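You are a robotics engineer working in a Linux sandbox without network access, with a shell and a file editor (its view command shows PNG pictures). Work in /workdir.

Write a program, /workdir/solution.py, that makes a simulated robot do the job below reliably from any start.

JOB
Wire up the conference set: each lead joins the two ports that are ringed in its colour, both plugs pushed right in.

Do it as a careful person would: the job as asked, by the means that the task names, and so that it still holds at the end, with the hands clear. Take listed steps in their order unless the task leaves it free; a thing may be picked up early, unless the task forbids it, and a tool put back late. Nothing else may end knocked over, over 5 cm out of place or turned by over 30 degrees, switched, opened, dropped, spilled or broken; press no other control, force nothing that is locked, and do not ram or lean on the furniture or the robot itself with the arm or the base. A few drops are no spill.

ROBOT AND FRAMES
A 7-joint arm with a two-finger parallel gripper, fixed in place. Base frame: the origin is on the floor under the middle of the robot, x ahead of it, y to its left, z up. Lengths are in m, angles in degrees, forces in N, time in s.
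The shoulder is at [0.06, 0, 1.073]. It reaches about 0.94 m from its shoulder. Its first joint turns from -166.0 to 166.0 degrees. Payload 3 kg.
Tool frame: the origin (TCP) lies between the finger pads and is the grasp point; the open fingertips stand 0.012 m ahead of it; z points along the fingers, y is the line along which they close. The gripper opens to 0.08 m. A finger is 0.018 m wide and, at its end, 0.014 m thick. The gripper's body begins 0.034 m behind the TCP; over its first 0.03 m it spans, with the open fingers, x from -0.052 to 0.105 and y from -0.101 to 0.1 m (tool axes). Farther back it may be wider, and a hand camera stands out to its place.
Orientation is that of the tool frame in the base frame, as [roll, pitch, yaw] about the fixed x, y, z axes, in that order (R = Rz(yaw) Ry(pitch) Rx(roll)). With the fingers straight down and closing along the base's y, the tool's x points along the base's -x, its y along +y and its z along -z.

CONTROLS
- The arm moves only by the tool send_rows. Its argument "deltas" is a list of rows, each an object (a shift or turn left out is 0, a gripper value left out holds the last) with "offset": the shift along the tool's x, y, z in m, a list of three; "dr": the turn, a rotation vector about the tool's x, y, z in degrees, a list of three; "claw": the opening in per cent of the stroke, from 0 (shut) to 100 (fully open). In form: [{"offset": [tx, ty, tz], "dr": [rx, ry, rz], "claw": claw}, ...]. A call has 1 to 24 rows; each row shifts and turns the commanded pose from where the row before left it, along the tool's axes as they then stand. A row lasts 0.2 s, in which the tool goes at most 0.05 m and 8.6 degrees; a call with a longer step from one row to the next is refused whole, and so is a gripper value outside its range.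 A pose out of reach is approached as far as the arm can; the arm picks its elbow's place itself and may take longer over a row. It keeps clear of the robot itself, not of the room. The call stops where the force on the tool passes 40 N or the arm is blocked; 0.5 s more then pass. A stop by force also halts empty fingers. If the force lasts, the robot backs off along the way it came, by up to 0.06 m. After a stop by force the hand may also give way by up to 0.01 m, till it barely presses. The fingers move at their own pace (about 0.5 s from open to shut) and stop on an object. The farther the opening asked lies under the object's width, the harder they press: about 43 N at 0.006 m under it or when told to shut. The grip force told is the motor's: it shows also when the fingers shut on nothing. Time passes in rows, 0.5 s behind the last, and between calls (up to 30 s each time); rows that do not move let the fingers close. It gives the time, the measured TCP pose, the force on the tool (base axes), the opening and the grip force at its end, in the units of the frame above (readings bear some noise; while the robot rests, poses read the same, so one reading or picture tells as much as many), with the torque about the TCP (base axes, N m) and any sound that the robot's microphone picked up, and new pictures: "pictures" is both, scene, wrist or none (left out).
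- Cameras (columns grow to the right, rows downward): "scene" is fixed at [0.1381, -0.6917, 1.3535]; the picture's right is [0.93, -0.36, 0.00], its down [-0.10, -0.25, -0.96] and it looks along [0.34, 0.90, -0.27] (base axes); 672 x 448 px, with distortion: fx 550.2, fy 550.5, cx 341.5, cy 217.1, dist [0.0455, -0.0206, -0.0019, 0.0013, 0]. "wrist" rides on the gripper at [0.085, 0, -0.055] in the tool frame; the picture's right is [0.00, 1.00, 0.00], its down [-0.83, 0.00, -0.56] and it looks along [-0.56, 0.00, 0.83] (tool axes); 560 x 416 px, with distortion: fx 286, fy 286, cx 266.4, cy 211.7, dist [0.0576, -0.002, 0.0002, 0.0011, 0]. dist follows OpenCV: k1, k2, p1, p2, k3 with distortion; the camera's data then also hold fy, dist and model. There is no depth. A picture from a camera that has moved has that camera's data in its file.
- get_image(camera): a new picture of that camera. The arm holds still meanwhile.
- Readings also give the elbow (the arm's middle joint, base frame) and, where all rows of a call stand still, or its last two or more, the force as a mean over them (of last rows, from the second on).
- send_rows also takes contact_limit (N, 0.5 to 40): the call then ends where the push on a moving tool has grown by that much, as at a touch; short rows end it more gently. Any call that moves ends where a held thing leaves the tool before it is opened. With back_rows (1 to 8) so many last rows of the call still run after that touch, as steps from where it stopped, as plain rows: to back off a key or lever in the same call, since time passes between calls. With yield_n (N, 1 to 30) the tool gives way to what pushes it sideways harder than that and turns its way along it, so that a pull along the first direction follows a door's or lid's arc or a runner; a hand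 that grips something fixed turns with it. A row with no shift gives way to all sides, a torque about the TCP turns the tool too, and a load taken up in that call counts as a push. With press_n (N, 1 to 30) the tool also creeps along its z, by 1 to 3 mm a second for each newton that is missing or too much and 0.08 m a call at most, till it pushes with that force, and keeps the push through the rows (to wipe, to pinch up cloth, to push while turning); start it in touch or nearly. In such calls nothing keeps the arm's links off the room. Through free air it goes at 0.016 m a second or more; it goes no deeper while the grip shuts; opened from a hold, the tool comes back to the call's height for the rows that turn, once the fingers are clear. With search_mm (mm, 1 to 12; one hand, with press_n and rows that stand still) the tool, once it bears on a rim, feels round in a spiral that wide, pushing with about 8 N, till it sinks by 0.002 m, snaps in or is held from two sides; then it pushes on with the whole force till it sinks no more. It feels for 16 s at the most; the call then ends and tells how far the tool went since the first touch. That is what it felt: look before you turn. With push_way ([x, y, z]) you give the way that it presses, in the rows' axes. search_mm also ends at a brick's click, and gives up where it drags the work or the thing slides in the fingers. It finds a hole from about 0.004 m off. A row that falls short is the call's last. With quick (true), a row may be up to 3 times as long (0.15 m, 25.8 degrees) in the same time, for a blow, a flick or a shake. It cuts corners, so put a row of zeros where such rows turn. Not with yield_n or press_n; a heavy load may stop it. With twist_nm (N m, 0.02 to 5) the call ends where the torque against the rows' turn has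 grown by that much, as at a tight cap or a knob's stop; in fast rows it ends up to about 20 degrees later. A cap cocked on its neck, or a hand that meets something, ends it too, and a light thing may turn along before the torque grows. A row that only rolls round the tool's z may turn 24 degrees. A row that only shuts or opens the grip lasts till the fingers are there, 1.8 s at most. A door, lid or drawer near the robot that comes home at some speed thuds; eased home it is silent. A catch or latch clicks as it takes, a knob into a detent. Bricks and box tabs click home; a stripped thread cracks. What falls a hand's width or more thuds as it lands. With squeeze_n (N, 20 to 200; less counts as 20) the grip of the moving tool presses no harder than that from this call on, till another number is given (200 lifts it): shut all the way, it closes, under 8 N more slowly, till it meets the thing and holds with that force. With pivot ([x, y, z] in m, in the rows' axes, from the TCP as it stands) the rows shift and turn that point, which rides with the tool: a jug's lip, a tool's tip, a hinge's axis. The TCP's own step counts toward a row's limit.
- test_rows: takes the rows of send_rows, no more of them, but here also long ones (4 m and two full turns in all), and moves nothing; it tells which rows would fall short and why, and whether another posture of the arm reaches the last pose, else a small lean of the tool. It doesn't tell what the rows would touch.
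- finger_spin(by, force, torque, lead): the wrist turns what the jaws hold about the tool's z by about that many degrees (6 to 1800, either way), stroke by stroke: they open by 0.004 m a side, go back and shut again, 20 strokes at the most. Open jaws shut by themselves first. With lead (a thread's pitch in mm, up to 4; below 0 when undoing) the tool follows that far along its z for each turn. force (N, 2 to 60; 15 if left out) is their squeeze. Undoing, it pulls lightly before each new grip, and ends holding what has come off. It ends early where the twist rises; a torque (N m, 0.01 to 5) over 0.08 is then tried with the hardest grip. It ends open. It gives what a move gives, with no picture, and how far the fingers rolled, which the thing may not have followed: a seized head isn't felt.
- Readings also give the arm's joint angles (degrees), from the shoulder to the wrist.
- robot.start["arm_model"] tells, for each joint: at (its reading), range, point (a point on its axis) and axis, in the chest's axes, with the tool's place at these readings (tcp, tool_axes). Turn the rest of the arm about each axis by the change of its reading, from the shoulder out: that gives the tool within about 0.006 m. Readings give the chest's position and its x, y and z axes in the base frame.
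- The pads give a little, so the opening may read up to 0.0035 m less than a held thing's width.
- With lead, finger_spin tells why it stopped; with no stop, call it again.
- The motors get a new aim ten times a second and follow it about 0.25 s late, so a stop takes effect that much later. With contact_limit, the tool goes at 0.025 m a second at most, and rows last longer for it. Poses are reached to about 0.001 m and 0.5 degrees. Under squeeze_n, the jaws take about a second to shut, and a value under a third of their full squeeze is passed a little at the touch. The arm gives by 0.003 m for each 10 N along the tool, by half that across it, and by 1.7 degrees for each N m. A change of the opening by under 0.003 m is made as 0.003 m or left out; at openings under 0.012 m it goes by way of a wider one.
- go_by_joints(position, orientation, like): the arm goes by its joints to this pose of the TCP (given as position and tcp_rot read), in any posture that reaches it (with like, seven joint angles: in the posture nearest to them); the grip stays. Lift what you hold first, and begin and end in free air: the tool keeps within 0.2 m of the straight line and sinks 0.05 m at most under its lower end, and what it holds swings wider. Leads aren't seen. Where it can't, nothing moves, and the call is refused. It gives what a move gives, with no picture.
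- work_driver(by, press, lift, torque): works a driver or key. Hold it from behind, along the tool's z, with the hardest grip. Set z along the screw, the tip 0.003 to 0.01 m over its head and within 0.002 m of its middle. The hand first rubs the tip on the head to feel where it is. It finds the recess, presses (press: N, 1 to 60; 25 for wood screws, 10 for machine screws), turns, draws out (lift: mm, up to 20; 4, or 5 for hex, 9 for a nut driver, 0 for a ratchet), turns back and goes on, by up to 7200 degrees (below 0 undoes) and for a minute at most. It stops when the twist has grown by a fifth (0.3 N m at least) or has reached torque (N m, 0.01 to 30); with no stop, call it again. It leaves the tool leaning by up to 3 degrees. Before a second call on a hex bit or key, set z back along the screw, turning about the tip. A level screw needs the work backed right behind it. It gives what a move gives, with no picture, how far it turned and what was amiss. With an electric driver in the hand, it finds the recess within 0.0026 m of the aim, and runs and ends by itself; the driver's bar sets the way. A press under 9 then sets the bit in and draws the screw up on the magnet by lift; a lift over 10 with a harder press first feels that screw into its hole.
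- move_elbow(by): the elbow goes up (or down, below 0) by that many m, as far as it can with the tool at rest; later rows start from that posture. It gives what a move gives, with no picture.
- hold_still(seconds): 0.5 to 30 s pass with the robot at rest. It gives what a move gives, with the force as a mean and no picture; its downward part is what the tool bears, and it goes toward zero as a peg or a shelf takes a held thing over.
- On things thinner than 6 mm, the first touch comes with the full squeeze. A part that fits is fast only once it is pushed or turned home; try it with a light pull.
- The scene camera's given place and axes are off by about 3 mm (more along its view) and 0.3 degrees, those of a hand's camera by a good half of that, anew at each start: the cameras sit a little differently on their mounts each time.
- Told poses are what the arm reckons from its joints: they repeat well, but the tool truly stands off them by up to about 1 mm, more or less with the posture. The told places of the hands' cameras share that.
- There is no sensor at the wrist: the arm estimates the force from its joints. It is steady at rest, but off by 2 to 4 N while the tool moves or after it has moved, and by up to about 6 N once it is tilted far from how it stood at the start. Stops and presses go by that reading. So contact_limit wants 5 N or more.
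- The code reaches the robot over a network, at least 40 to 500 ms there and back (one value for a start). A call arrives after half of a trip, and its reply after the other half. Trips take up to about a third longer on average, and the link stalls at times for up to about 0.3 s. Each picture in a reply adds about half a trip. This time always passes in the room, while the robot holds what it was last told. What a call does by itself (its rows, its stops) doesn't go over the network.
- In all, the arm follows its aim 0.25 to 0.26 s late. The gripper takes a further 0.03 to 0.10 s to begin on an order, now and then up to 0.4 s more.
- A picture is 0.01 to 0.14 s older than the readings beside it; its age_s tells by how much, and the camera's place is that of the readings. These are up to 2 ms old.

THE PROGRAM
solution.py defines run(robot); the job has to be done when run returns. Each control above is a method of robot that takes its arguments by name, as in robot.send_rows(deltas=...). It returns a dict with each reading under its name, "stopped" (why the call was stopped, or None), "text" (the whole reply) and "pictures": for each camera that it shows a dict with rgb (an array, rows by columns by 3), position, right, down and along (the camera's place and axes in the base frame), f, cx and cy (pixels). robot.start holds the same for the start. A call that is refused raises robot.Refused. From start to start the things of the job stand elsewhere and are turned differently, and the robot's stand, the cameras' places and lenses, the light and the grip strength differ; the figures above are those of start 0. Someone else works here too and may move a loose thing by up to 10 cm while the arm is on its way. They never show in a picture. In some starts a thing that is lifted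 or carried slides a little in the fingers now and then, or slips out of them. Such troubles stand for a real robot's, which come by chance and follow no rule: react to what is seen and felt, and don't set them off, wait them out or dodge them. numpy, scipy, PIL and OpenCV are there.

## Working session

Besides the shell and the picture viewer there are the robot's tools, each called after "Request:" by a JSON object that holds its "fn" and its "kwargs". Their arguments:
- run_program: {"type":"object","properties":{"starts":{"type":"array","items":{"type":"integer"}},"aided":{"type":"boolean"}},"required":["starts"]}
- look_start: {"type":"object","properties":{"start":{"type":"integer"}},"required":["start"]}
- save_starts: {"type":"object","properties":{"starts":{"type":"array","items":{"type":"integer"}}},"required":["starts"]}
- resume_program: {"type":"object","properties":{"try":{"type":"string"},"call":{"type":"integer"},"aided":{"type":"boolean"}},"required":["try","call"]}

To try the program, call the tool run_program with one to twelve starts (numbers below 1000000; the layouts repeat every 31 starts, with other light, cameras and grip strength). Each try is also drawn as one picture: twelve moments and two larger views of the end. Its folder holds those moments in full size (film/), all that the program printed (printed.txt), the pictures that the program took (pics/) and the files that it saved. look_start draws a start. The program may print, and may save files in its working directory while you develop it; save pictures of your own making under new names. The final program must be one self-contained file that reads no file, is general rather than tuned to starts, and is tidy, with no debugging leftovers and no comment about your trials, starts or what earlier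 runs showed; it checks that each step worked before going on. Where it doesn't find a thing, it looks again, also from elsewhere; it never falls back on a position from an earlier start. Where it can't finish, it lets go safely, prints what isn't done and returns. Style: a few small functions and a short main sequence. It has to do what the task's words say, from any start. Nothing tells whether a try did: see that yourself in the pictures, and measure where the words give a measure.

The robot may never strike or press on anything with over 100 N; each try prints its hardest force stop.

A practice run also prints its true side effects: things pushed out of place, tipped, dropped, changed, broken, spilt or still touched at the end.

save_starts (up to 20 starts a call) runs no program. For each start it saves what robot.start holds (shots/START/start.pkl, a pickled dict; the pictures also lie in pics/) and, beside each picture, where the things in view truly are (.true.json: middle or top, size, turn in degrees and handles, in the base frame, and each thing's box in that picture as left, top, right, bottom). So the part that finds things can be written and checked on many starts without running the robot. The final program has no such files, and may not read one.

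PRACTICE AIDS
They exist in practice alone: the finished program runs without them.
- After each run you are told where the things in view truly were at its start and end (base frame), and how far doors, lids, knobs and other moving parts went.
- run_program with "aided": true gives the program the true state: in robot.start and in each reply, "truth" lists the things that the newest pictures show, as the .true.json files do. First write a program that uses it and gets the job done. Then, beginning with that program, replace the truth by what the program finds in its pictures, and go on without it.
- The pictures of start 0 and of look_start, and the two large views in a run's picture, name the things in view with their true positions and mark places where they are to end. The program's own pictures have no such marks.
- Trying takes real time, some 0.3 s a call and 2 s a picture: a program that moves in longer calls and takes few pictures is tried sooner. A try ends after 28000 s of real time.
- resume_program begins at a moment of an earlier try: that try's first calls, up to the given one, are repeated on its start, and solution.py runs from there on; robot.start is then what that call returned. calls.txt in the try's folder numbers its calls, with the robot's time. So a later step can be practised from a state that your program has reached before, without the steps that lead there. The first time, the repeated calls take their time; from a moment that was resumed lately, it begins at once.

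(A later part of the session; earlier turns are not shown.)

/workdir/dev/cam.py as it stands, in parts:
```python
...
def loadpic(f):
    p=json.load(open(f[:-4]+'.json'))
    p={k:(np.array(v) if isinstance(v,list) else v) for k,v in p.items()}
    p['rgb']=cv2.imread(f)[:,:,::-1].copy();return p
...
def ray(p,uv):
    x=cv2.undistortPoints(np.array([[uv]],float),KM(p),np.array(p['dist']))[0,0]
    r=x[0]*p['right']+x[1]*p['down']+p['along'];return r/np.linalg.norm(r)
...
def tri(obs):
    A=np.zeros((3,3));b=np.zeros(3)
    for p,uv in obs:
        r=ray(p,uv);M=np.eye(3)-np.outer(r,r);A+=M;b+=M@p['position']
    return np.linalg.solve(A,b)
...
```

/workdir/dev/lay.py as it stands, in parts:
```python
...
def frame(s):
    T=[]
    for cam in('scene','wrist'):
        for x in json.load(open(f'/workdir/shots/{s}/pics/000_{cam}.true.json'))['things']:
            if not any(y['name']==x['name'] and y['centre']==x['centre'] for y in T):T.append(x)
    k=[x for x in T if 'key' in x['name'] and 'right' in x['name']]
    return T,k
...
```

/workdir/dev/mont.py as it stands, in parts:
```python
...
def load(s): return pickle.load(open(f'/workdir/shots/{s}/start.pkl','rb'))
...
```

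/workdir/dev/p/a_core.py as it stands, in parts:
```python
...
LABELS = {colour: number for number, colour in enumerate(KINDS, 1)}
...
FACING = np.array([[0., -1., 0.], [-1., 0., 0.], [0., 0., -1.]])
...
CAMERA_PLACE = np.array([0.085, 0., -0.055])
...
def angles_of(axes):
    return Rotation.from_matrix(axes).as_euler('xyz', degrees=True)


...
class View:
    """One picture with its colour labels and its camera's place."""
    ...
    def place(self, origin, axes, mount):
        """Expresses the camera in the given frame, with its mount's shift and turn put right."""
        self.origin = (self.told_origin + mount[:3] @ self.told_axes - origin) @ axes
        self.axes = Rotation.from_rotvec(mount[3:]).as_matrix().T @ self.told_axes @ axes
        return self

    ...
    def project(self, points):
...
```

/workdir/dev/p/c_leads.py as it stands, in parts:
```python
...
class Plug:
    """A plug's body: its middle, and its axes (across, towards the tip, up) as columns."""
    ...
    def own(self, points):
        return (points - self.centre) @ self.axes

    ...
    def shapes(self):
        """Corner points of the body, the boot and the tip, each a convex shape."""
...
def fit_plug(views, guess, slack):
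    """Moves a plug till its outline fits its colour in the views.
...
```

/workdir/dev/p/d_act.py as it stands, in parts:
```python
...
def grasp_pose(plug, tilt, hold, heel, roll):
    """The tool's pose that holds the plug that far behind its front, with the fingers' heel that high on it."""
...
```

```bash
cd /workdir; tail -1 runs/010_start0/log.txt; head -75 runs/010_start0/log.txt | cut -c1-210
```

```text
END calls 3275 real 8764
frame [0.5956 0.2629 0.9286] [0.0 0.0 -48.5] mount (-0.1 -1.8 4.5) [-0.1 0.0 0.3] # 34
g(-384.5 0.3 47.9)[27.0 0.0] r(-258.9 -0.1 48.1)[10.0 0.0] g(-149.9 -0.1 47.8)[10.0 0.0] r(-101.7 0.1 48.1)[10.0 0.0] b(-53.9 -0.1 48.1)[10.0 0.0] y(-5.7 -0.1 48.1)[10.0 0.0] p(42.4 -0.2 48.0)[10.0 0.0] b(146.2
== connect the yellow port of the hub (2.5,) #34 t38
  found #48 (-62.6 -78.6 6.5) [0.0 0.0 73.5] TRUE-est (-1.0 -1.2 -3.1) pitch 0 yaw 76
  grasp None
  nudge cost 0.67 hook tilt 20 at (-54.9 -57.9 19.4) by (0.0 -50.5 0.0) plan 0
     #50 {'contact_limit': 12} (-55.0 -57.8 35.1) F [0.8 0.9 -0.6] op 0.0   
     #54 {'contact_limit': 7} (-54.8 -57.8 19.6) F [0.8 2.1 -1.3] op 0.0   
     #55 {'contact_limit': 15} (-54.8 -108.6 19.7) F [-0.2 1.6 -2.0] op 0.0   
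  found #62 (-63.3 -126.1 6.5) [0.0 0.0 99.7] TRUE-est (-1.5 -1.3 -3.1) pitch 0 yaw 101
  grasp cost 0.09 open 31 at (-58.9 -125.3 14.9) [10.0 0.0 99.7]
    fit #64 d (-0.5 0.8 -0.1) [-0.0 0.0 0.5] match 0.92 pitch -0.0 TRUE-est (-0.9 -0.7 -3.0) pitch 0 yaw 101
     #67 {'contact_limit': 8} (-58.9 -125.8 15.4) F [-0.9 0.4 0.0] op 31.0   
  pick_up True op 18.0 plan 1
    fit #71 d (1.3 4.6 -2.4) [1.8 0.0 0.1] match 0.95 pitch 1.8 TRUE-est (-0.8 -2.7 -0.6) pitch 0 yaw -0
  start tip (0.6 -3.5 0.2) [0.1 0.0 -0.0]
     #76 {'contact_limit': 7} (-6.7 -31.8 58.6) F [-0.1 -1.2 -1.6] op 18.0   
     #77 {'contact_limit': 24} (-6.8 -22.4 58.2) F [-1.4 -18.2 0.7] op 18.0 snap  
  push_in True tip (0.2 14.4 -1.1) snap
== result the yellow port of the hub True
== connect the purple port of its device (2.5,) #80 t110
  found #86 (312.8 -81.4 6.5) [0.0 0.0 -78.5] TRUE-est (-0.7 -1.7 -3.1) pitch 0 yaw -79
  grasp None
  nudge cost 0.65 hook tilt 20 at (308.9 -63.1 19.4) by (0.0 -46.8 0.0) plan 2
     #88 {'contact_limit': 12} (309.5 -63.0 34.0) F [1.5 -0.1 -1.4] op 0.0   
     #92 {'contact_limit': 7} (309.1 -63.3 18.0) F [1.3 1.0 -2.0] op 0.0   
     #93 {'contact_limit': 15} (308.5 -110.2 18.3) F [1.1 2.1 -1.5] op 0.0   
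  found #100 (312.2 -124.0 6.5) [0.0 0.0 -87.6] TRUE-est (-0.3 -1.6 -3.1) pitch 0 yaw -87
  grasp cost 0.27 open 25 at (307.5 -124.2 16.4) [10.0 -0.0 -87.6]
    fit #102 d (1.2 -0.2 -0.0) [0.0 0.0 -0.2] match 0.92 pitch 0.0 TRUE-est (-0.2 -0.4 -3.0) pitch 0 yaw -87
     #107 {'contact_limit': 8} (307.9 -125.1 16.1) F [0.0 0.5 0.2] op 25.0   
  pick_up True op 12.1 plan 3
    fit #111 d (1.0 2.5 -2.4) [9.8 0.0 -0.1] match 0.91 pitch 9.9 TRUE-est (-0.0 -4.3 0.2) pitch -2 yaw -0
  start tip (0.5 -2.8 0.6) [-0.1 0.3 -0.2]
     #116 {'contact_limit': 7} (385.3 -25.3 61.7) F [-1.1 -0.1 0.1] op 12.1   
     #117 {'contact_limit': 24} (385.4 -22.0 62.0) F [-2.4 -4.7 0.9] op 12.1  stopped in row 13: the force on the tool changed by as much as was asked; the commanded pose now lies on the r 
  push_in False tip (-0.2 8.0 0.3) 
    fit #120 d (0.1 0.8 -1.7) [5.5 0.0 -0.0] match 0.90 pitch 5.3 TRUE-est (-0.6 -5.4 2.2) pitch 8 yaw -0
  start tip (-0.3 -2.5 -1.0) [-0.3 0.1 -0.2]
     #125 {'contact_limit': 7} (385.0 -24.6 64.6) F [0.2 0.7 -0.2] op 12.1   
     #126 {'contact_limit': 24} (385.2 -21.6 64.0) F [-0.1 -3.3 0.0] op 12.1  stopped in row 11: the force on the tool changed by as much as was asked; the commanded pose now lies on the r 
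  push_in False tip (-0.2 7.8 0.3) 
    fit #129 d (0.1 -0.3 -0.7) [2.8 0.0 -0.2] match 0.91 pitch 2.8 TRUE-est (-0.1 -4.9 2.9) pitch 13 yaw -0
  start tip (-0.9 -3.8 -0.9) [-0.2 -0.1 -0.1]
     #134 {'contact_limit': 7} (384.6 -24.3 64.2) F [0.2 -0.8 -1.3] op 12.1   
     #135 {'contact_limit': 24} (382.8 -22.6 64.1) F [4.3 -9.2 3.7] op 12.1   
  push_in False tip (-2.2 5.7 -0.6) 
     #139 {'contact_limit': 7} (307.9 -123.4 20.3) F [0.5 0.2 -0.3] op 12.1   
  found #153 (321.2 -126.8 6.5) [0.0 0.0 -37.4] TRUE-est (-0.6 -1.1 -2.1) pitch 0 yaw -37
  grasp cost 0.27 open 25 at (318.1 -130.8 17.9) [10.0 0.0 -37.4]
    fit #155 d (0.3 -0.8 -0.0) [0.1 0.0 0.3] match 0.94 pitch 0.1 TRUE-est (-0.4 -0.2 -2.1) pitch 0 yaw -37
     #160 {'contact_limit': 8} (317.9 -130.9 17.3) F [0.3 0.8 -1.6] op 25.0   
  pick_up True op 12.1 plan 4
    fit #164 d (1.1 2.7 -2.2) [10.9 0.0 -0.1] match 0.91 pitch 10.8 TRUE-est (-0.8 -4.1 0.1) pitch -3 yaw -0
  start tip (0.4 -3.0 0.0) [0.2 -0.0 -0.1]
     #166 {'contact_limit': 7} (385.1 -25.0 63.3) F [-2.9 -0.6 0.5] op 11.7   
     #167 {'contact_limit': 24} (385.5 -21.4 63.0) F [-4.1 -5.4 0.5] op 11.7  stopped in row 12: the force on the tool changed by as much as was asked; the commanded pose now lies on the r 
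  push_in False tip (-0.1 8.6 -0.1) 
    fit #170 d (-0.1 0.8 -2.3) [6.1 0.0 -0.1] match 0.91 pitch 6.0 TRUE-est (-0.5 -6.0 2.4) pitch 7 yaw 1
  start tip (-0.4 -3.1 0.0) [0.1 0.1 0.2]
     #172 {'contact_limit': 7} (385.1 -23.6 65.7) F [-0.6 1.6 0.9] op 11.7  stopped in row 12: the force on the tool changed by as much as was asked; the commanded pose now lies on the r 
     #173 {'contact_limit': 24} (385.0 -21.7 65.5) F [-0.6 -2.4 1.0] op 11.7   
  push_in False tip (-0.5 7.3 -0.3) 
    fit #176 d (0.3 0.1 -0.4) [3.9 0.0 -0.2] match 0.92 pitch 3.7 TRUE-est (-0.6 -5.7 2.8) pitch 13 yaw -0
  start tip (-2.2 -4.1 -0.5) [-0.1 -0.5 0.2]
     #181 {'contact_limit': 7} (380.2 -27.5 65.3) F [0.7 1.1 0.4] op 11.7   
     #182 {'press_n': 12, 'search_mm': 5} (379.5 -26.6 64.5) F [1.1 0.9 0.2] op 11.7   
  push_in False tip (-5.6 1.4 -1.9) 
     #186 {'contact_limit': 7} (318.2 -130.8 21.7) F [0.9 1.5 1.2] op 11.7   
  found #200 (323.5 -129.1 6.5) [0.0 0.0 -25.1] TRUE-est (-0.7 -0.8 -2.1) pitch 2 yaw -25
  grasp cost 0.27 open 25 at (321.5 -133.4 16.4) [10.0 0.0 -25.1]
    fit #202 d (0.4 -0.7 -0.0) [0.0 0.0 -0.0] match 0.94 pitch 0.0 TRUE-est (-0.8 0.1 -2.1) pitch 2 yaw -25
     #207 {'contact_limit': 8} (321.7 -133.8 16.9) F [1.0 0.8 -1.2] op 24.7   
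  pick_up True op 12.1 plan 5
    fit #211 d (1.0 2.5 -2.6) [8.0 0.0 -0.1] match 0.88 pitch 7.8 TRUE-est (0.1 -3.9 0.0) pitch 2 yaw -0
```

```bash
cd /workdir; grep -n -E '1[01][0-9](\.[0-9])? N|[5-9][0-9](\.[0-9])? N' runs/010_start0/calls.txt | head; head -5 runs/010_start0/calls.txt | cut -c1-300; ls runs/010_start0/pics | wc -l; ls runs/010_start0/pics | sed -n 1,120p | grep png | tr '\n' ' '; python3 -c "
import numpy as np; x=np.load('dev/cal0.npy'); print(x[1:4],x[4:7]*1e3,np.degrees(x[7:10]))"; grep -E '^==|pick_up|push_in|NOT' runs/010_start0/log.txt | cut -c1-70 | awk '{printf "%s | ", $0} /result/{print ""}' | sed 's/  */ /g' | cut -c1-520 | head -14
```

```text
1 2.3 s send_rows
2 2.4 s get_image
3 4.5 s send_rows
4 4.6 s get_image
5 6.7 s send_rows
1266
000_scene.png 000_wrist.png 002_wrist.png 004_wrist.png 007_wrist.png 009_wrist.png 012_wrist.png 014_wrist.png 016_wrist.png 019_wrist.png 021_wrist.png 023_wrist.png 025_wrist.png 028_wrist.png 030_wrist.png 032_wrist.png 035_wrist.png 037_wrist.png 040_wrist.png 042_wrist.png 044_wrist.png 047_wrist.png 049_wrist.png 052_wrist.png 054_wrist.png 056_wrist.png 069_wrist.png 071_wrist.png 074_wrist.png 077_wrist.png 086_wrist.png 1006_wrist.png 100_wrist.png 1013_wrist.png 1027_wrist.png 1029_wrist.png 102_wrist.png 1031_wrist.png 1033_wrist.png 1035_wrist.png 1037_wrist.png 1039_wrist.png 1048_wrist.png 104_wrist.png 1058_wrist.png 1064_wrist.png 1076_wrist.png 1078_wrist.png 1080_wrist.png 1082_wrist.png 1091_wrist.png 1103_wrist.png 1105_wrist.png 1107_wrist.png 1109_wrist.png 1111_wrist.png 1120_wrist.png 1130_wrist.png 1132_wrist.png 1134_wrist.png [ 0.01656156  0.01162635 -0.25554105] [ 0.08946814 -3.35812651  5.40872306] [-0.1078797   0.00720169  0.30359746]
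== connect the yellow port of the hub (2.5,) #34 t38 | pick_up True op 18.0 plan 1 | push_in True tip (0.2 14.4 -1.1) snap | == result the yellow port of the hub True | 
== connect the purple port of its device (2.5,) #80 t110 | pick_up True op 12.1 plan 3 | push_in False tip (-0.2 8.0 0.3) | push_in False tip (-0.2 7.8 0.3) | push_in False tip (-2.2 5.7 -0.6) | pick_up True op 12.1 plan 4 | push_in False tip (-0.1 8.6 -0.1) | push_in False tip (-0.5 7.3 -0.3) | push_in False tip (-5.6 1.4 -1.9) | pick_up True op 12.1 plan 5 | push_in False tip (0.0 6.5 1.2) | push_in False tip (-0.4 7.5 1.6) | push_in False tip (-4.0 2.9 -0.5) | pick_up True op 12.1 plan 6 | push_in False tip (-0.
== connect the purple port of the hub (2.5,) #293 t455 | pick_up True op 12.1 plan 8 | push_in False tip (0.2 6.4 1.0) | push_in False tip (-0.3 7.3 0.9) | push_in False tip (-0.1 7.6 0.8) | pick_up True op 12.1 plan 9 | push_in False tip (-0.2 4.8 1.3) | push_in False tip (0.1 4.6 1.0) | push_in False tip (-1.4 4.6 -1.8) | pick_up True op 12.2 plan 10 | push_in False tip (-0.7 4.1 2.2) | push_in False tip (0.0 5.1 3.7) | push_in False tip (-0.2 5.7 3.2) | pick_up True op 12.2 plan 11 | push_in False tip (0.1 3.5 2
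== connect the red port of the hub (2.5,) #505 t848 | pick_up True op 11.9 plan 12 | push_in False tip (-0.4 8.2 -0.3) | push_in False tip (-0.3 7.7 0.5) | push_in False tip (-1.0 5.0 -2.4) | pick_up True op 12.1 plan 13 | push_in False tip (-0.7 8.1 -0.5) | push_in False tip (-0.1 7.3 0.7) | push_in False tip (-0.6 4.5 -0.0) | pick_up True op 12.1 plan 14 | push_in False tip (-0.1 6.4 1.3) | push_in False tip (-0.6 3.3 0.8) | push_in False tip (-0.6 4.2 -0.5) | pick_up True op 12.1 plan 15 | push_in False tip (-0.
== connect the green port of the hub (2.5,) #765 t1264 | pick_up True op 12.1 plan 17 | push_in False tip (-0.1 9.8 -0.9) | push_in False tip (0.0 8.0 1.5) | push_in False tip (0.0 5.1 -0.5) | pick_up True op 12.1 plan 18 | push_in False tip (-0.1 9.1 0.2) | push_in False tip (0.1 7.9 1.2) | push_in False tip (-0.4 5.2 -0.6) | pick_up True op 12.1 plan 19 | push_in False tip (-0.5 8.4 0.0) | push_in False tip (-0.2 4.5 -0.2) | push_in False tip (0.0 5.2 0.2) | pick_up True op 12.1 plan 20 | push_in False tip (0.1 7
== connect the blue port of its device (2.5,) #1007 t1661 | pick_up True op 18.0 plan 22 | push_in True tip (0.4 11.0 -0.4) snap | == result the blue port of its device True | 
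== connect the blue port of the hub (2.5,) #1033 t1704 | pick_up True op 18.0 plan 23 | push_in True tip (0.0 11.2 -1.0) snap | == result the blue port of the hub True | 
== connect the yellow port of its device (2.5,) #1060 t1743 | pick_up True op 17.8 plan 24 | push_in False tip (-0.6 5.6 -0.5) | push_in False tip (-0.5 6.9 -0.4) | push_in False tip (1.6 5.1 0.7) | pick_up False op 31.0 plan 25 | pick_up True op 17.8 plan 26 | push_in False tip (0.1 9.3 -0.2) | push_in True tip (0.3 14.7 -0.4) snap | == result the yellow port of its device True | 
== connect the red port of its device (2.5,) #1158 t1899 | pick_up True op 12.1 plan 27 | push_in False tip (-0.8 2.0 0.6) | push_in False tip (1.3 4.3 18.1) | push_in False tip (22.7 5.7 36.7) | pick_up True op 12.1 plan 28 | push_in False tip (-0.1 6.5 0.8) | push_in False tip (-0.2 3.8 21.4) | push_in False tip (8.9 -6.6 23.7) | pick_up True op 12.1 plan 29 | push_in False tip (-0.1 7.2 0.3) | push_in False tip (-1.9 3.9 17.6) | push_in False tip (6.0 0.9 23.4) | pick_up True op 12.1 plan 30 | push_in False tip 
== connect the green port of its device (2.5,) #1406 t2290 | pick_up True op 11.7 plan 32 | push_in True tip (0.1 13.8 -1.2) snap | == result the green port of its device True | 
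== connect the purple port of its device (4,) #1431 t2327 | pick_up True op 12.2 plan 34 | push_in False tip (-0.5 6.1 0.1) | push_in False tip (-0.2 8.4 -0.7) | push_in False tip (-0.3 8.4 -0.5) | pick_up True op 12.1 plan 35 | push_in False tip (-0.3 7.0 -0.2) | push_in False tip (-0.2 7.1 0.4) | push_in False tip (-3.0 4.6 -1.3) | pick_up True op 12.1 plan 36 | push_in False tip (-0.2 7.1 0.7) | push_in False tip (-0.6 7.4 1.2) | push_in False tip (-7.0 -1.0 1.5) | pick_up True op 12.1 plan 37 | push_in False ti
== connect the purple port of the hub (4,) #1642 t2679 | pick_up True op 12.1 plan 39 | push_in False tip (-0.3 4.6 1.9) | push_in False tip (-0.1 5.9 1.5) | push_in False tip (-0.3 7.1 0.9) | pick_up True op 12.1 plan 40 | push_in False tip (-0.3 6.1 1.5) | push_in False tip (-0.1 6.9 0.7) | push_in False tip (-0.4 7.7 0.8) | pick_up True op 12.1 plan 41 | push_in False tip (0.0 6.4 0.9) | push_in False tip (0.1 7.2 0.1) | push_in False tip (-0.1 8.4 0.3) | pick_up True op 12.1 plan 42 | push_in False tip (-0.2 5.
== connect the red port of the hub (4,) #1859 t3036 | pick_up True op 12.1 plan 44 | push_in False tip (-0.4 8.4 -0.8) | push_in False tip (-0.2 7.6 0.0) | push_in False tip (-0.3 8.4 0.3) | pick_up True op 12.1 plan 45 | push_in False tip (-0.3 8.6 -1.1) | push_in False tip (-0.2 7.2 0.3) | push_in False tip (-0.4 7.8 1.5) | pick_up True op 12.1 plan 46 | push_in False tip (-0.3 7.8 -0.4) | push_in False tip (-0.2 7.6 0.5) | push_in False tip (0.4 5.3 0.8) | pick_up True op 12.1 plan 47 | push_in False tip (-0.5 8
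== connect the green port of the hub (4,) #2065 t3353 | NOT FOUND [('p', np.float64(0.38)), ('r', np.float64(-0.39)), ('p', | == result the green port of the hub False | 
```

```bash
cd /workdir; grep -n -B3 -A3 -E 'passed|40 N' runs/010_start0/log.txt | grep -E '#' | cut -c1-200 | head -12; grep -o 'stopped in row [0-9]*: .\{50\}' runs/010_start0/log.txt | sed 's/row [0-9]*//' | sort | uniq -c; sed -n 70,125p runs/010_start0/calls.txt | tr '\n' ';' | sed 's/send_rows/S/g;s/get_image/I/g'; ls runs/010_start0/pics/*.png | xargs -n1 basename | sed 's/_wrist.png//' | sort -n | sed -n 28,60p | tr '\n' ' '; cat runs/010_start0/pics/077_wrist.json | tr -d ' \n'
```

```text
504-     #1181 {'press_n': 12, 'search_mm': 5} (-260.5 -32.9 60.8) F [-0.7 -2.5 0.6] op 12.1  stopped in row 3: the arm was blocked (hand on something outside); the commanded pose is now the measured 
506-    fit #1184 d (-0.2 1.7 -2.7) [7.9 0.0 0.0] match 0.87 pitch 7.9 TRUE-est (0.1 -4.0 2.9) pitch 11 yaw -0
507:     #1185 {} (-260.5 -43.5 82.5) F [-1.6 -1.1 -0.2] op 12.1  stopped in row 8: the force on the tool passed its limit at 49 N (the readings are from after the stop); the c 
508:     #1186 {} (-258.5 -38.8 79.1) F [1.8 -4.4 -0.1] op 12.1  stopped in row 2: the force on the tool passed its limit at 41 N (the readings are from after the stop); the c 
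509:     #1187 {} (-258.8 -38.8 77.3) F [2.1 -7.1 0.5] op 12.1  stopped in row 2: the force on the tool passed its limit at 48 N (the readings are from after the stop); the c 
510:     #1188 {} (-258.2 -38.7 76.8) F [0.7 1.0 -0.2] op 12.1  stopped in row 1: the force on the tool passed its limit at 40 N (the readings are from after the stop); the c 
512:     #1189 {'contact_limit': 7} (-259.0 -37.4 77.1) F [-1.3 1.2 0.2] op 12.1  stopped in row 4: the force on the tool passed its limit at 40 N (the readings are from after the stop); the c 
513:     #1190 {'press_n': 12, 'search_mm': 5} (-255.5 -32.6 84.4) F [0.4 7.0 6.5] op 12.1  stopped in row 3: the force on the tool passed its limit at 41 N (the readings are from after the stop); the
514:     #1191 {'contact_limit': 24} (-257.8 -32.3 78.9) F [-0.8 1.2 -1.2] op 12.1  stopped in row 1: the force on the tool passed its limit at 40 N (the readings are from after the stop); the c 
516-    fit #1194 d (0.7 -1.6 -1.1) [7.3 0.0 -0.0] match 0.87 pitch 7.4 TRUE-est (-0.7 -3.9 4.3) pitch 20 yaw -0
517:     #1195 {} (-239.0 -51.7 88.7) F [-0.5 3.8 -1.9] op 12.1  stopped in row 4: the force on the tool passed its limit at 40 N (the readings are from after the stop); the c 
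518:     #1196 {} (-245.0 -64.6 93.1) F [-12.8 -13.9 -3.1] op 12.1  stopped in row 2: the force on the tool passed its limit at 40 N (the readings are from after the stop); the c 
     13 stopped in : it sank and bears again, or is held from two sides
     35 stopped in : the arm was blocked (hand on something outside); t
      4 stopped in : the arm was blocked; the commanded pose is now the
    205 stopped in : the force on the tool changed by as much as was as
      1 stopped in : the force on the tool passed its limit at 109 N (t
      1 stopped in : the force on the tool passed its limit at 110 N (t
     74 stopped in : the force on the tool passed its limit at 40 N (th
      4 stopped in : the force on the tool passed its limit at 41 N (th
      1 stopped in : the force on the tool passed its limit at 42 N (th
      2 stopped in : the force on the tool passed its limit at 43 N (th
      4 stopped in : the force on the tool passed its limit at 44 N (th
      5 stopped in : the force on the tool passed its limit at 45 N (th
      1 stopped in : the force on the tool passed its limit at 46 N (th
      2 stopped in : the force on the tool passed its limit at 47 N (th
      1 stopped in : the force on the tool passed its limit at 48 N (th
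      3 stopped in : the force on the tool passed its limit at 49 N (th
      2 stopped in : the force on the tool passed its limit at 50 N (th
      1 stopped in : the force on the tool passed its limit at 51 N (th
      2 stopped in : the force on the tool passed its limit at 52 N (th
      1 stopped in : the force on the tool passed its limit at 53 N (th
      2 stopped in : the force on the tool passed its limit at 54 N (th
      1 stopped in : the force on the tool passed its limit at 56 N (th
      2 stopped in : the force on the tool passed its limit at 58 N (th
      1 stopped in : the force on the tool passed its limit at 60 N (th
      1 stopped in : the force on the tool passed its limit at 63 N (th
      2 stopped in : the force on the tool passed its limit at 64 N (th
      1 stopped in : the force on the tool passed its limit at 65 N (th
      2 stopped in : the force on the tool passed its limit at 66 N (th
      1 stopped in : the force on the tool passed its limit at 67 N (th
      1 stopped in : the force on the tool passed its limit at 68 N (th
      1 stopped in : the force on the tool passed its limit at 69 N (th
      2 stopped in : the force on the tool passed its limit at 76 N (th
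      1 stopped in : the force on the tool passed its limit at 83 N (th
      1 stopped in : the force on the tool passed its limit at 87 N (th
      1 stopped in : the held thing left the tool; the commanded pose i
70 94.3 s S;71 94.4 s I;72 97.2 s S;73 98.0 s S;74 98.8 s S;75 99.6 s S;76 102.6 s S;77 106.4 s S;78 107.2 s S;79 108.7 s S;80 109.9 s S;81 112.5 s S;82 112.6 s I;83 114.5 s S;84 114.6 s I;85 116.3 s S;86 116.4 s I;87 119.5 s S;88 122.3 s S;89 123.1 s S;90 123.9 s S;91 124.7 s S;92 126.9 s S;93 129.4 s S;94 130.6 s S;95 132.2 s S;96 132.3 s I;97 134.2 s S;98 134.3 s I;99 136.0 s S;100 136.1 s I;101 140.7 s S;102 140.8 s I;103 142.3 s S;104 143.1 s S;105 143.9 s S;106 144.7 s S;107 146.7 s S;108 147.7 s S;109 149.1 s S;110 152.5 s S;111 152.6 s I;112 155.3 s S;113 156.2 s S;114 157.0 s S;115 157.8 s S;116 160.8 s S;117 164.0 s S;118 165.8 s S;119 167.4 s S;120 167.5 s I;121 170.2 s S;122 171.1 s S;123 171.9 s S;124 172.7 s S;125 175.7 s S;071 074 077 086 100 102 104 116 119 121 123 134 144 155 171 173 176 178 180 182 184 194 201 208 224 226 229 231 233 235 237 247 257 {"position":[0.5389,0.1631,1.0728],"right":[-0.6249,-0.7807,0.0046],"down":[-0.557,0.4498,0.6982],"along":[-0.5472,0.4337,-0.7159],"f":286.0,"cx":266.4,"cy":211.7,"fy":286.0,"dist":[0.0576,-0.002,0.0002,0.0011,0],"model":"radial","age_s":0.02}
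```

```bash
cd /workdir; python3 - <<'E'
import cv2,numpy as np
a=[cv2.imread(f) for f in ['runs/009_start24/pics/000_wrist.png','runs/009_start10/pics/000_wrist.png']]
import glob
b=[cv2.imread(f) for f in ['runs/009_start24/pics/000_scene.png','runs/009_start10/pics/000_scene.png']]
g=lambda a:(255*(a/255.)**0.7).astype(np.uint8)
top=np.hstack([cv2.copyMakeBorder(x,0,0,0,112,0) for x in a])
cv2.imwrite('viz/a.png',g(np.vstack([top,np.hstack(b)])))
E
```

```text
(no output)
```

View /workdir/viz/a.png

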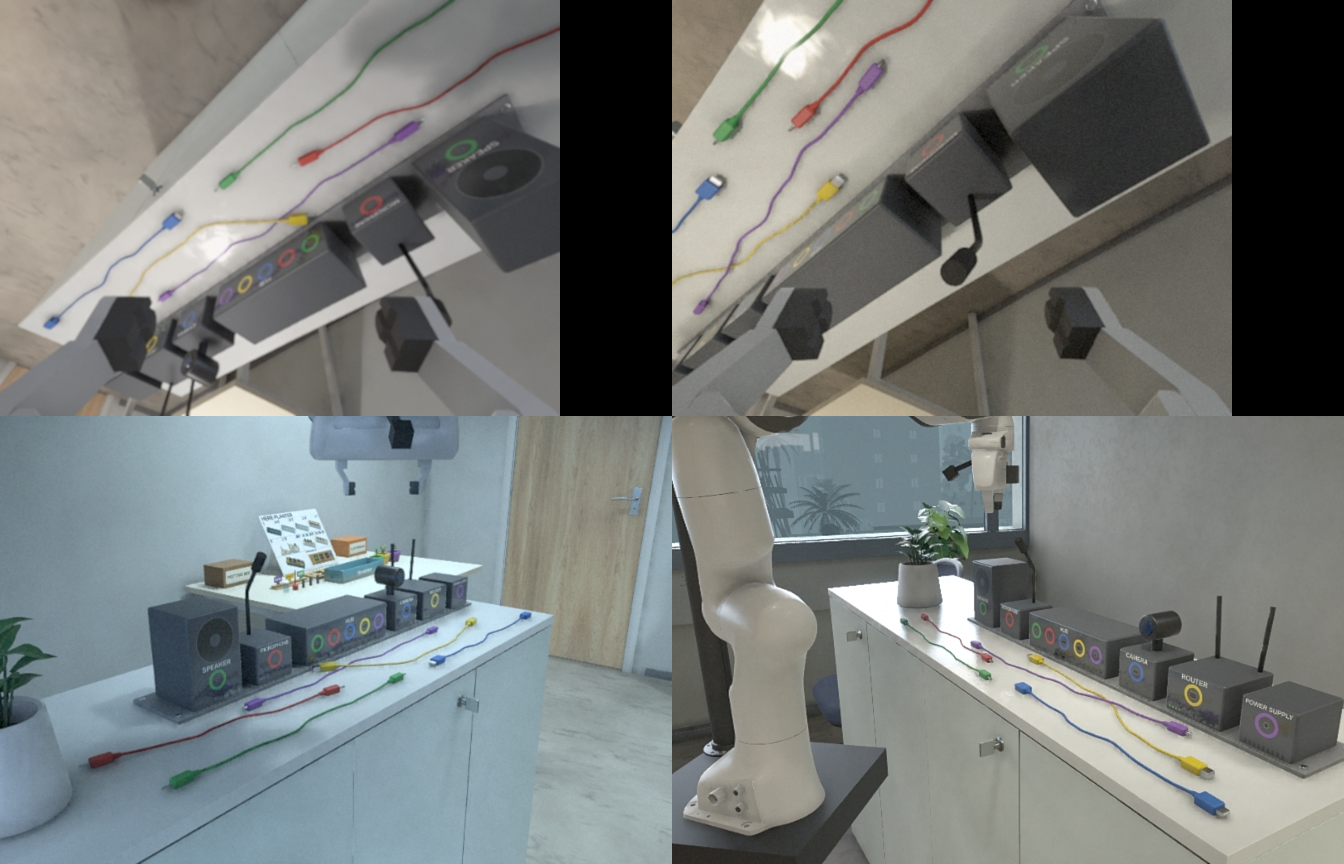

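```bash
cd /workdir/dev; python3 - <<'E'
from cam import *
import pickle
v=np.array([.7506,.6608,0]);u=np.array([v[1],-v[0],0]);Q=np.c_[u,v,[0,0,1]]
def L(f,o):
    p=loadpic('../runs/'+f);p['position']=(p['position']-np.r_[o,0.926]-0.1995*v)@Q
    for k in('right','down','along'):p[k]=p[k]@Q
    return p
w24=L('009_start24/pics/000_wrist.png',(.542,.171));s24=L('009_start24/pics/000_scene.png',(.542,.171))
w10=L('009_start10/pics/000_wrist.png',(.436,.064));s10=L('009_start10/pics/000_scene.png',(.436,.064))
print('mic top',tri([(s24,(261,137)),(s10,(1017-672,124)),(w10,(956-672,270))]))
print('mic head base',tri([(s24,(255,156)),(s10,(1025-672,136)),(w10,(968-672,255))]))
print('mic bend',tri([(s24,(246,181)),(w10,(977-672,243))]))
def onz(p,uv,z): r=ray(p,uv);return p['position']+r*(z-p['position'][2])/r[2]
for uv in((70,385),(55,408),(20,419),(72,378)): print('pot base',onz(s24,uv,0))
for uv in((897-672,184),(920-672,190),(942-672,184)): print('pot base',onz(s10,uv,0))
print('leaf',tri([(s24,(55,241)),(s10,(945-672,135))]), 'pot rim', ray(s24,(48,295)), s24['position'])
print('plate corner',onz(s24,(176,306),0),onz(s24,(133,289),0))
E
```

```text
mic top [-0.30345848  0.02250673  0.22431196]
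mic head base [-0.30167511  0.0417184   0.1934224 ]
mic bend [-0.29212377  0.07702677  0.14170079]
pot base [-0.7054572  -0.07037697  0.        ]
pot base [-0.73768191 -0.10067541  0.        ]
pot base [-0.77037067 -0.0909504   0.        ]
pot base [-0.69672901 -0.05800342  0.        ]
pot base [-0.8095472  -0.08067591  0.        ]
pot base [-7.04047365e-01 -5.17399449e-02 -5.55111512e-17]
pot base [-7.41467756e-01  3.27535041e-02 -5.55111512e-17]
leaf [-0.66264019  0.01108049  0.15183595] pot rim [ 0.35025735  0.85519047 -0.38205895] [-0.97519146 -0.70837359  0.4035    ]
plate corner [-0.50221676  0.00877521  0.        ] [-5.09077546e-01  1.13112916e-01 -5.55111512e-17]
```

```bash
cd /workdir/dev; cat > t6.py <<'E'
import sys,pickle,glob,json
exec(''.join(open('/workdir/dev/p/'+f).read() for f in('a_core.py','b_ports.py','c_leads.py','d_act.py')))
from cam import loadpic
d=pickle.load(open('../runs/010_start0/frame.pkl','rb'))
s,c=np.sin(np.radians(34)),np.cos(np.radians(34))
CA=np.array([[0,1,0],[-c,0,-s],[-s,0,c]])
fs=sorted(glob.glob('../runs/010_start0/pics/*wrist.png'),key=lambda f:int(f.split('/')[-1].split('_')[0]))
out=[]
for f in fs[20:330]:
    p=json.load(open(f[:-4]+'.json'));A=np.array([p['right'],p['down'],p['along']])@d['axes'];o=(np.array(p['position'])-d['origin'])@d['axes']
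    R=A.T@CA;tcp=o-R@CAMERA_PLACE
    if -0.075<tcp[1]<-0.04 and 0.07<tcp[2]<0.1: out.append((f.split('/')[-1][:-10],round(tcp[0]*1e3),round(angles_of(R@FACING)[0],1)))
print([o for o in out if abs(o[2]-10)<0.4 or abs(o[2]-22)<0.4 or o[2]>26])
E
python3 t6.py | sed 's/np.float64//g'
```

```text
[('086', -37, (10.2)), ('194', 355, (10.1)), ('247', 355, (10.1)), ('303', 355, (10.3)), ('373', 11, (10.2)), ('425', 11, (10.3)), ('473', 11, (10.3)), ('527', 11, (10.1)), ('642', -133, (10.3)), ('698', -133, (10.0)), ('746', -134, (10.3)), ('844', -181, (10.3)), ('897', -181, (10.3)), ('1048', -182, (10.1)), ('1120', -85, (10.2)), ('1145', 234, (10.3)), ('1212', 235, (22.2)), ('1299', -227, (10.0)), ('1398', -227, (10.3)), ('1449', -226, (10.3)), ('1496', -352, (27.5)), ('1536', 355, (9.8)), ('1590', 354, (10.2)), ('1693', 355, (10.2))]
```

```bash
cd /workdir/dev; cat > t7.py <<'E'
import sys,pickle,glob,json
exec(''.join(open('/workdir/dev/p/'+f).read() for f in('a_core.py','b_ports.py','c_leads.py','d_act.py')))
from cam import loadpic
d=pickle.load(open('../runs/010_start0/frame.pkl','rb'))
s,c=np.sin(np.radians(34)),np.cos(np.radians(34))
CA=np.array([[0,1,0],[-c,0,-s],[-s,0,c]])
mount=d['mount'].copy();mount[:3]+=0.0026*np.array([0,-.72,.69])
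print(mount*1e3)
T=[];U=[]
for n,col,tilt,hold,heel in(('086','yellow',10,.018,.0015),('194','purple',10,.018,.003),('642','red',10,.018,.0015),('844','green',10,.018,.0015),('1120','blue',10,.018,.0015),('1496','green',27,.025,.0015)):
    p=loadpic(f'../runs/010_start0/pics/{n}_wrist.png');v=View(p).place(d['origin'],d['axes'],mount)
    A=v.told_axes@d['axes'];R=A.T@CA;tcp=(v.told_origin-d['origin'])@d['axes']-R@CAMERA_PLACE
    held=grasp_pose(Plug(col,np.zeros(3),np.eye(3)),tilt,hold,heel+0.0026,0)[2]
    g=Plug(col,tcp+R@held.centre,R@held.axes)
    r=fit_plug([v],g,[0.001,0.001,0.002,5,0.2])
    print(n,col,(g.own(r.centre)*1e3).round(1),angles_of(g.axes.T@r.axes).round(1),r.match.round(2))
    x0,y0=220,255;K=4
    im=cv2.resize((255*(p['rgb'][y0:y0+125,x0:x0+85,::-1]/255.)**.6).astype(np.uint8),None,fx=K,fy=K,interpolation=cv2.INTER_CUBIC)
    m=cv2.resize(((v.labels==LABELS[col])[y0:y0+125,x0:x0+85]*200).astype(np.uint8),None,fx=K,fy=K,interpolation=cv2.INTER_NEAREST);m=cv2.cvtColor(m,8)
    for q,cc in((g,(0,255,0)),(r,(0,0,255))):
        for sh in q.shapes()[:2]:
            h=cv2.convexHull(((v.project(sh)-[x0,y0]+.5)*K).astype(np.int32));cv2.polylines(m,[h],True,cc)
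            if cc[1]:cv2.polylines(im,[h],True,cc)
    T.append(im);U.append(m)
cv2.imwrite('../viz/a.png',cv2.resize(np.vstack([np.hstack(T),np.hstack(U)]),None,fx=.75,fy=.75,interpolation=cv2.INTER_AREA))
E
python3 t7.py
```

```text
[-0.07495484 -3.63943486  6.33766367 -1.08216825  0.75874336  6.06001847]
086 yellow [ 0.7  4.1 -3.1] [1.7 0.  0.1] 0.96
194 purple [ 0.6  2.3 -4.4] [ 5.3  0.  -0.1] 0.93
642 red [ 0.5  1.1 -3.3] [ 3.2  0.  -0.1] 0.92
844 green [ 0.6  2.5 -4.6] [ 4.4  0.  -0.1] 0.92
1120 blue [ 0.7  3.  -2.9] [ 2.2  0.  -0. ] 0.95
1496 green [ 0.7  2.6 -2.8] [ 1.3  0.  -0. ] 0.89
```

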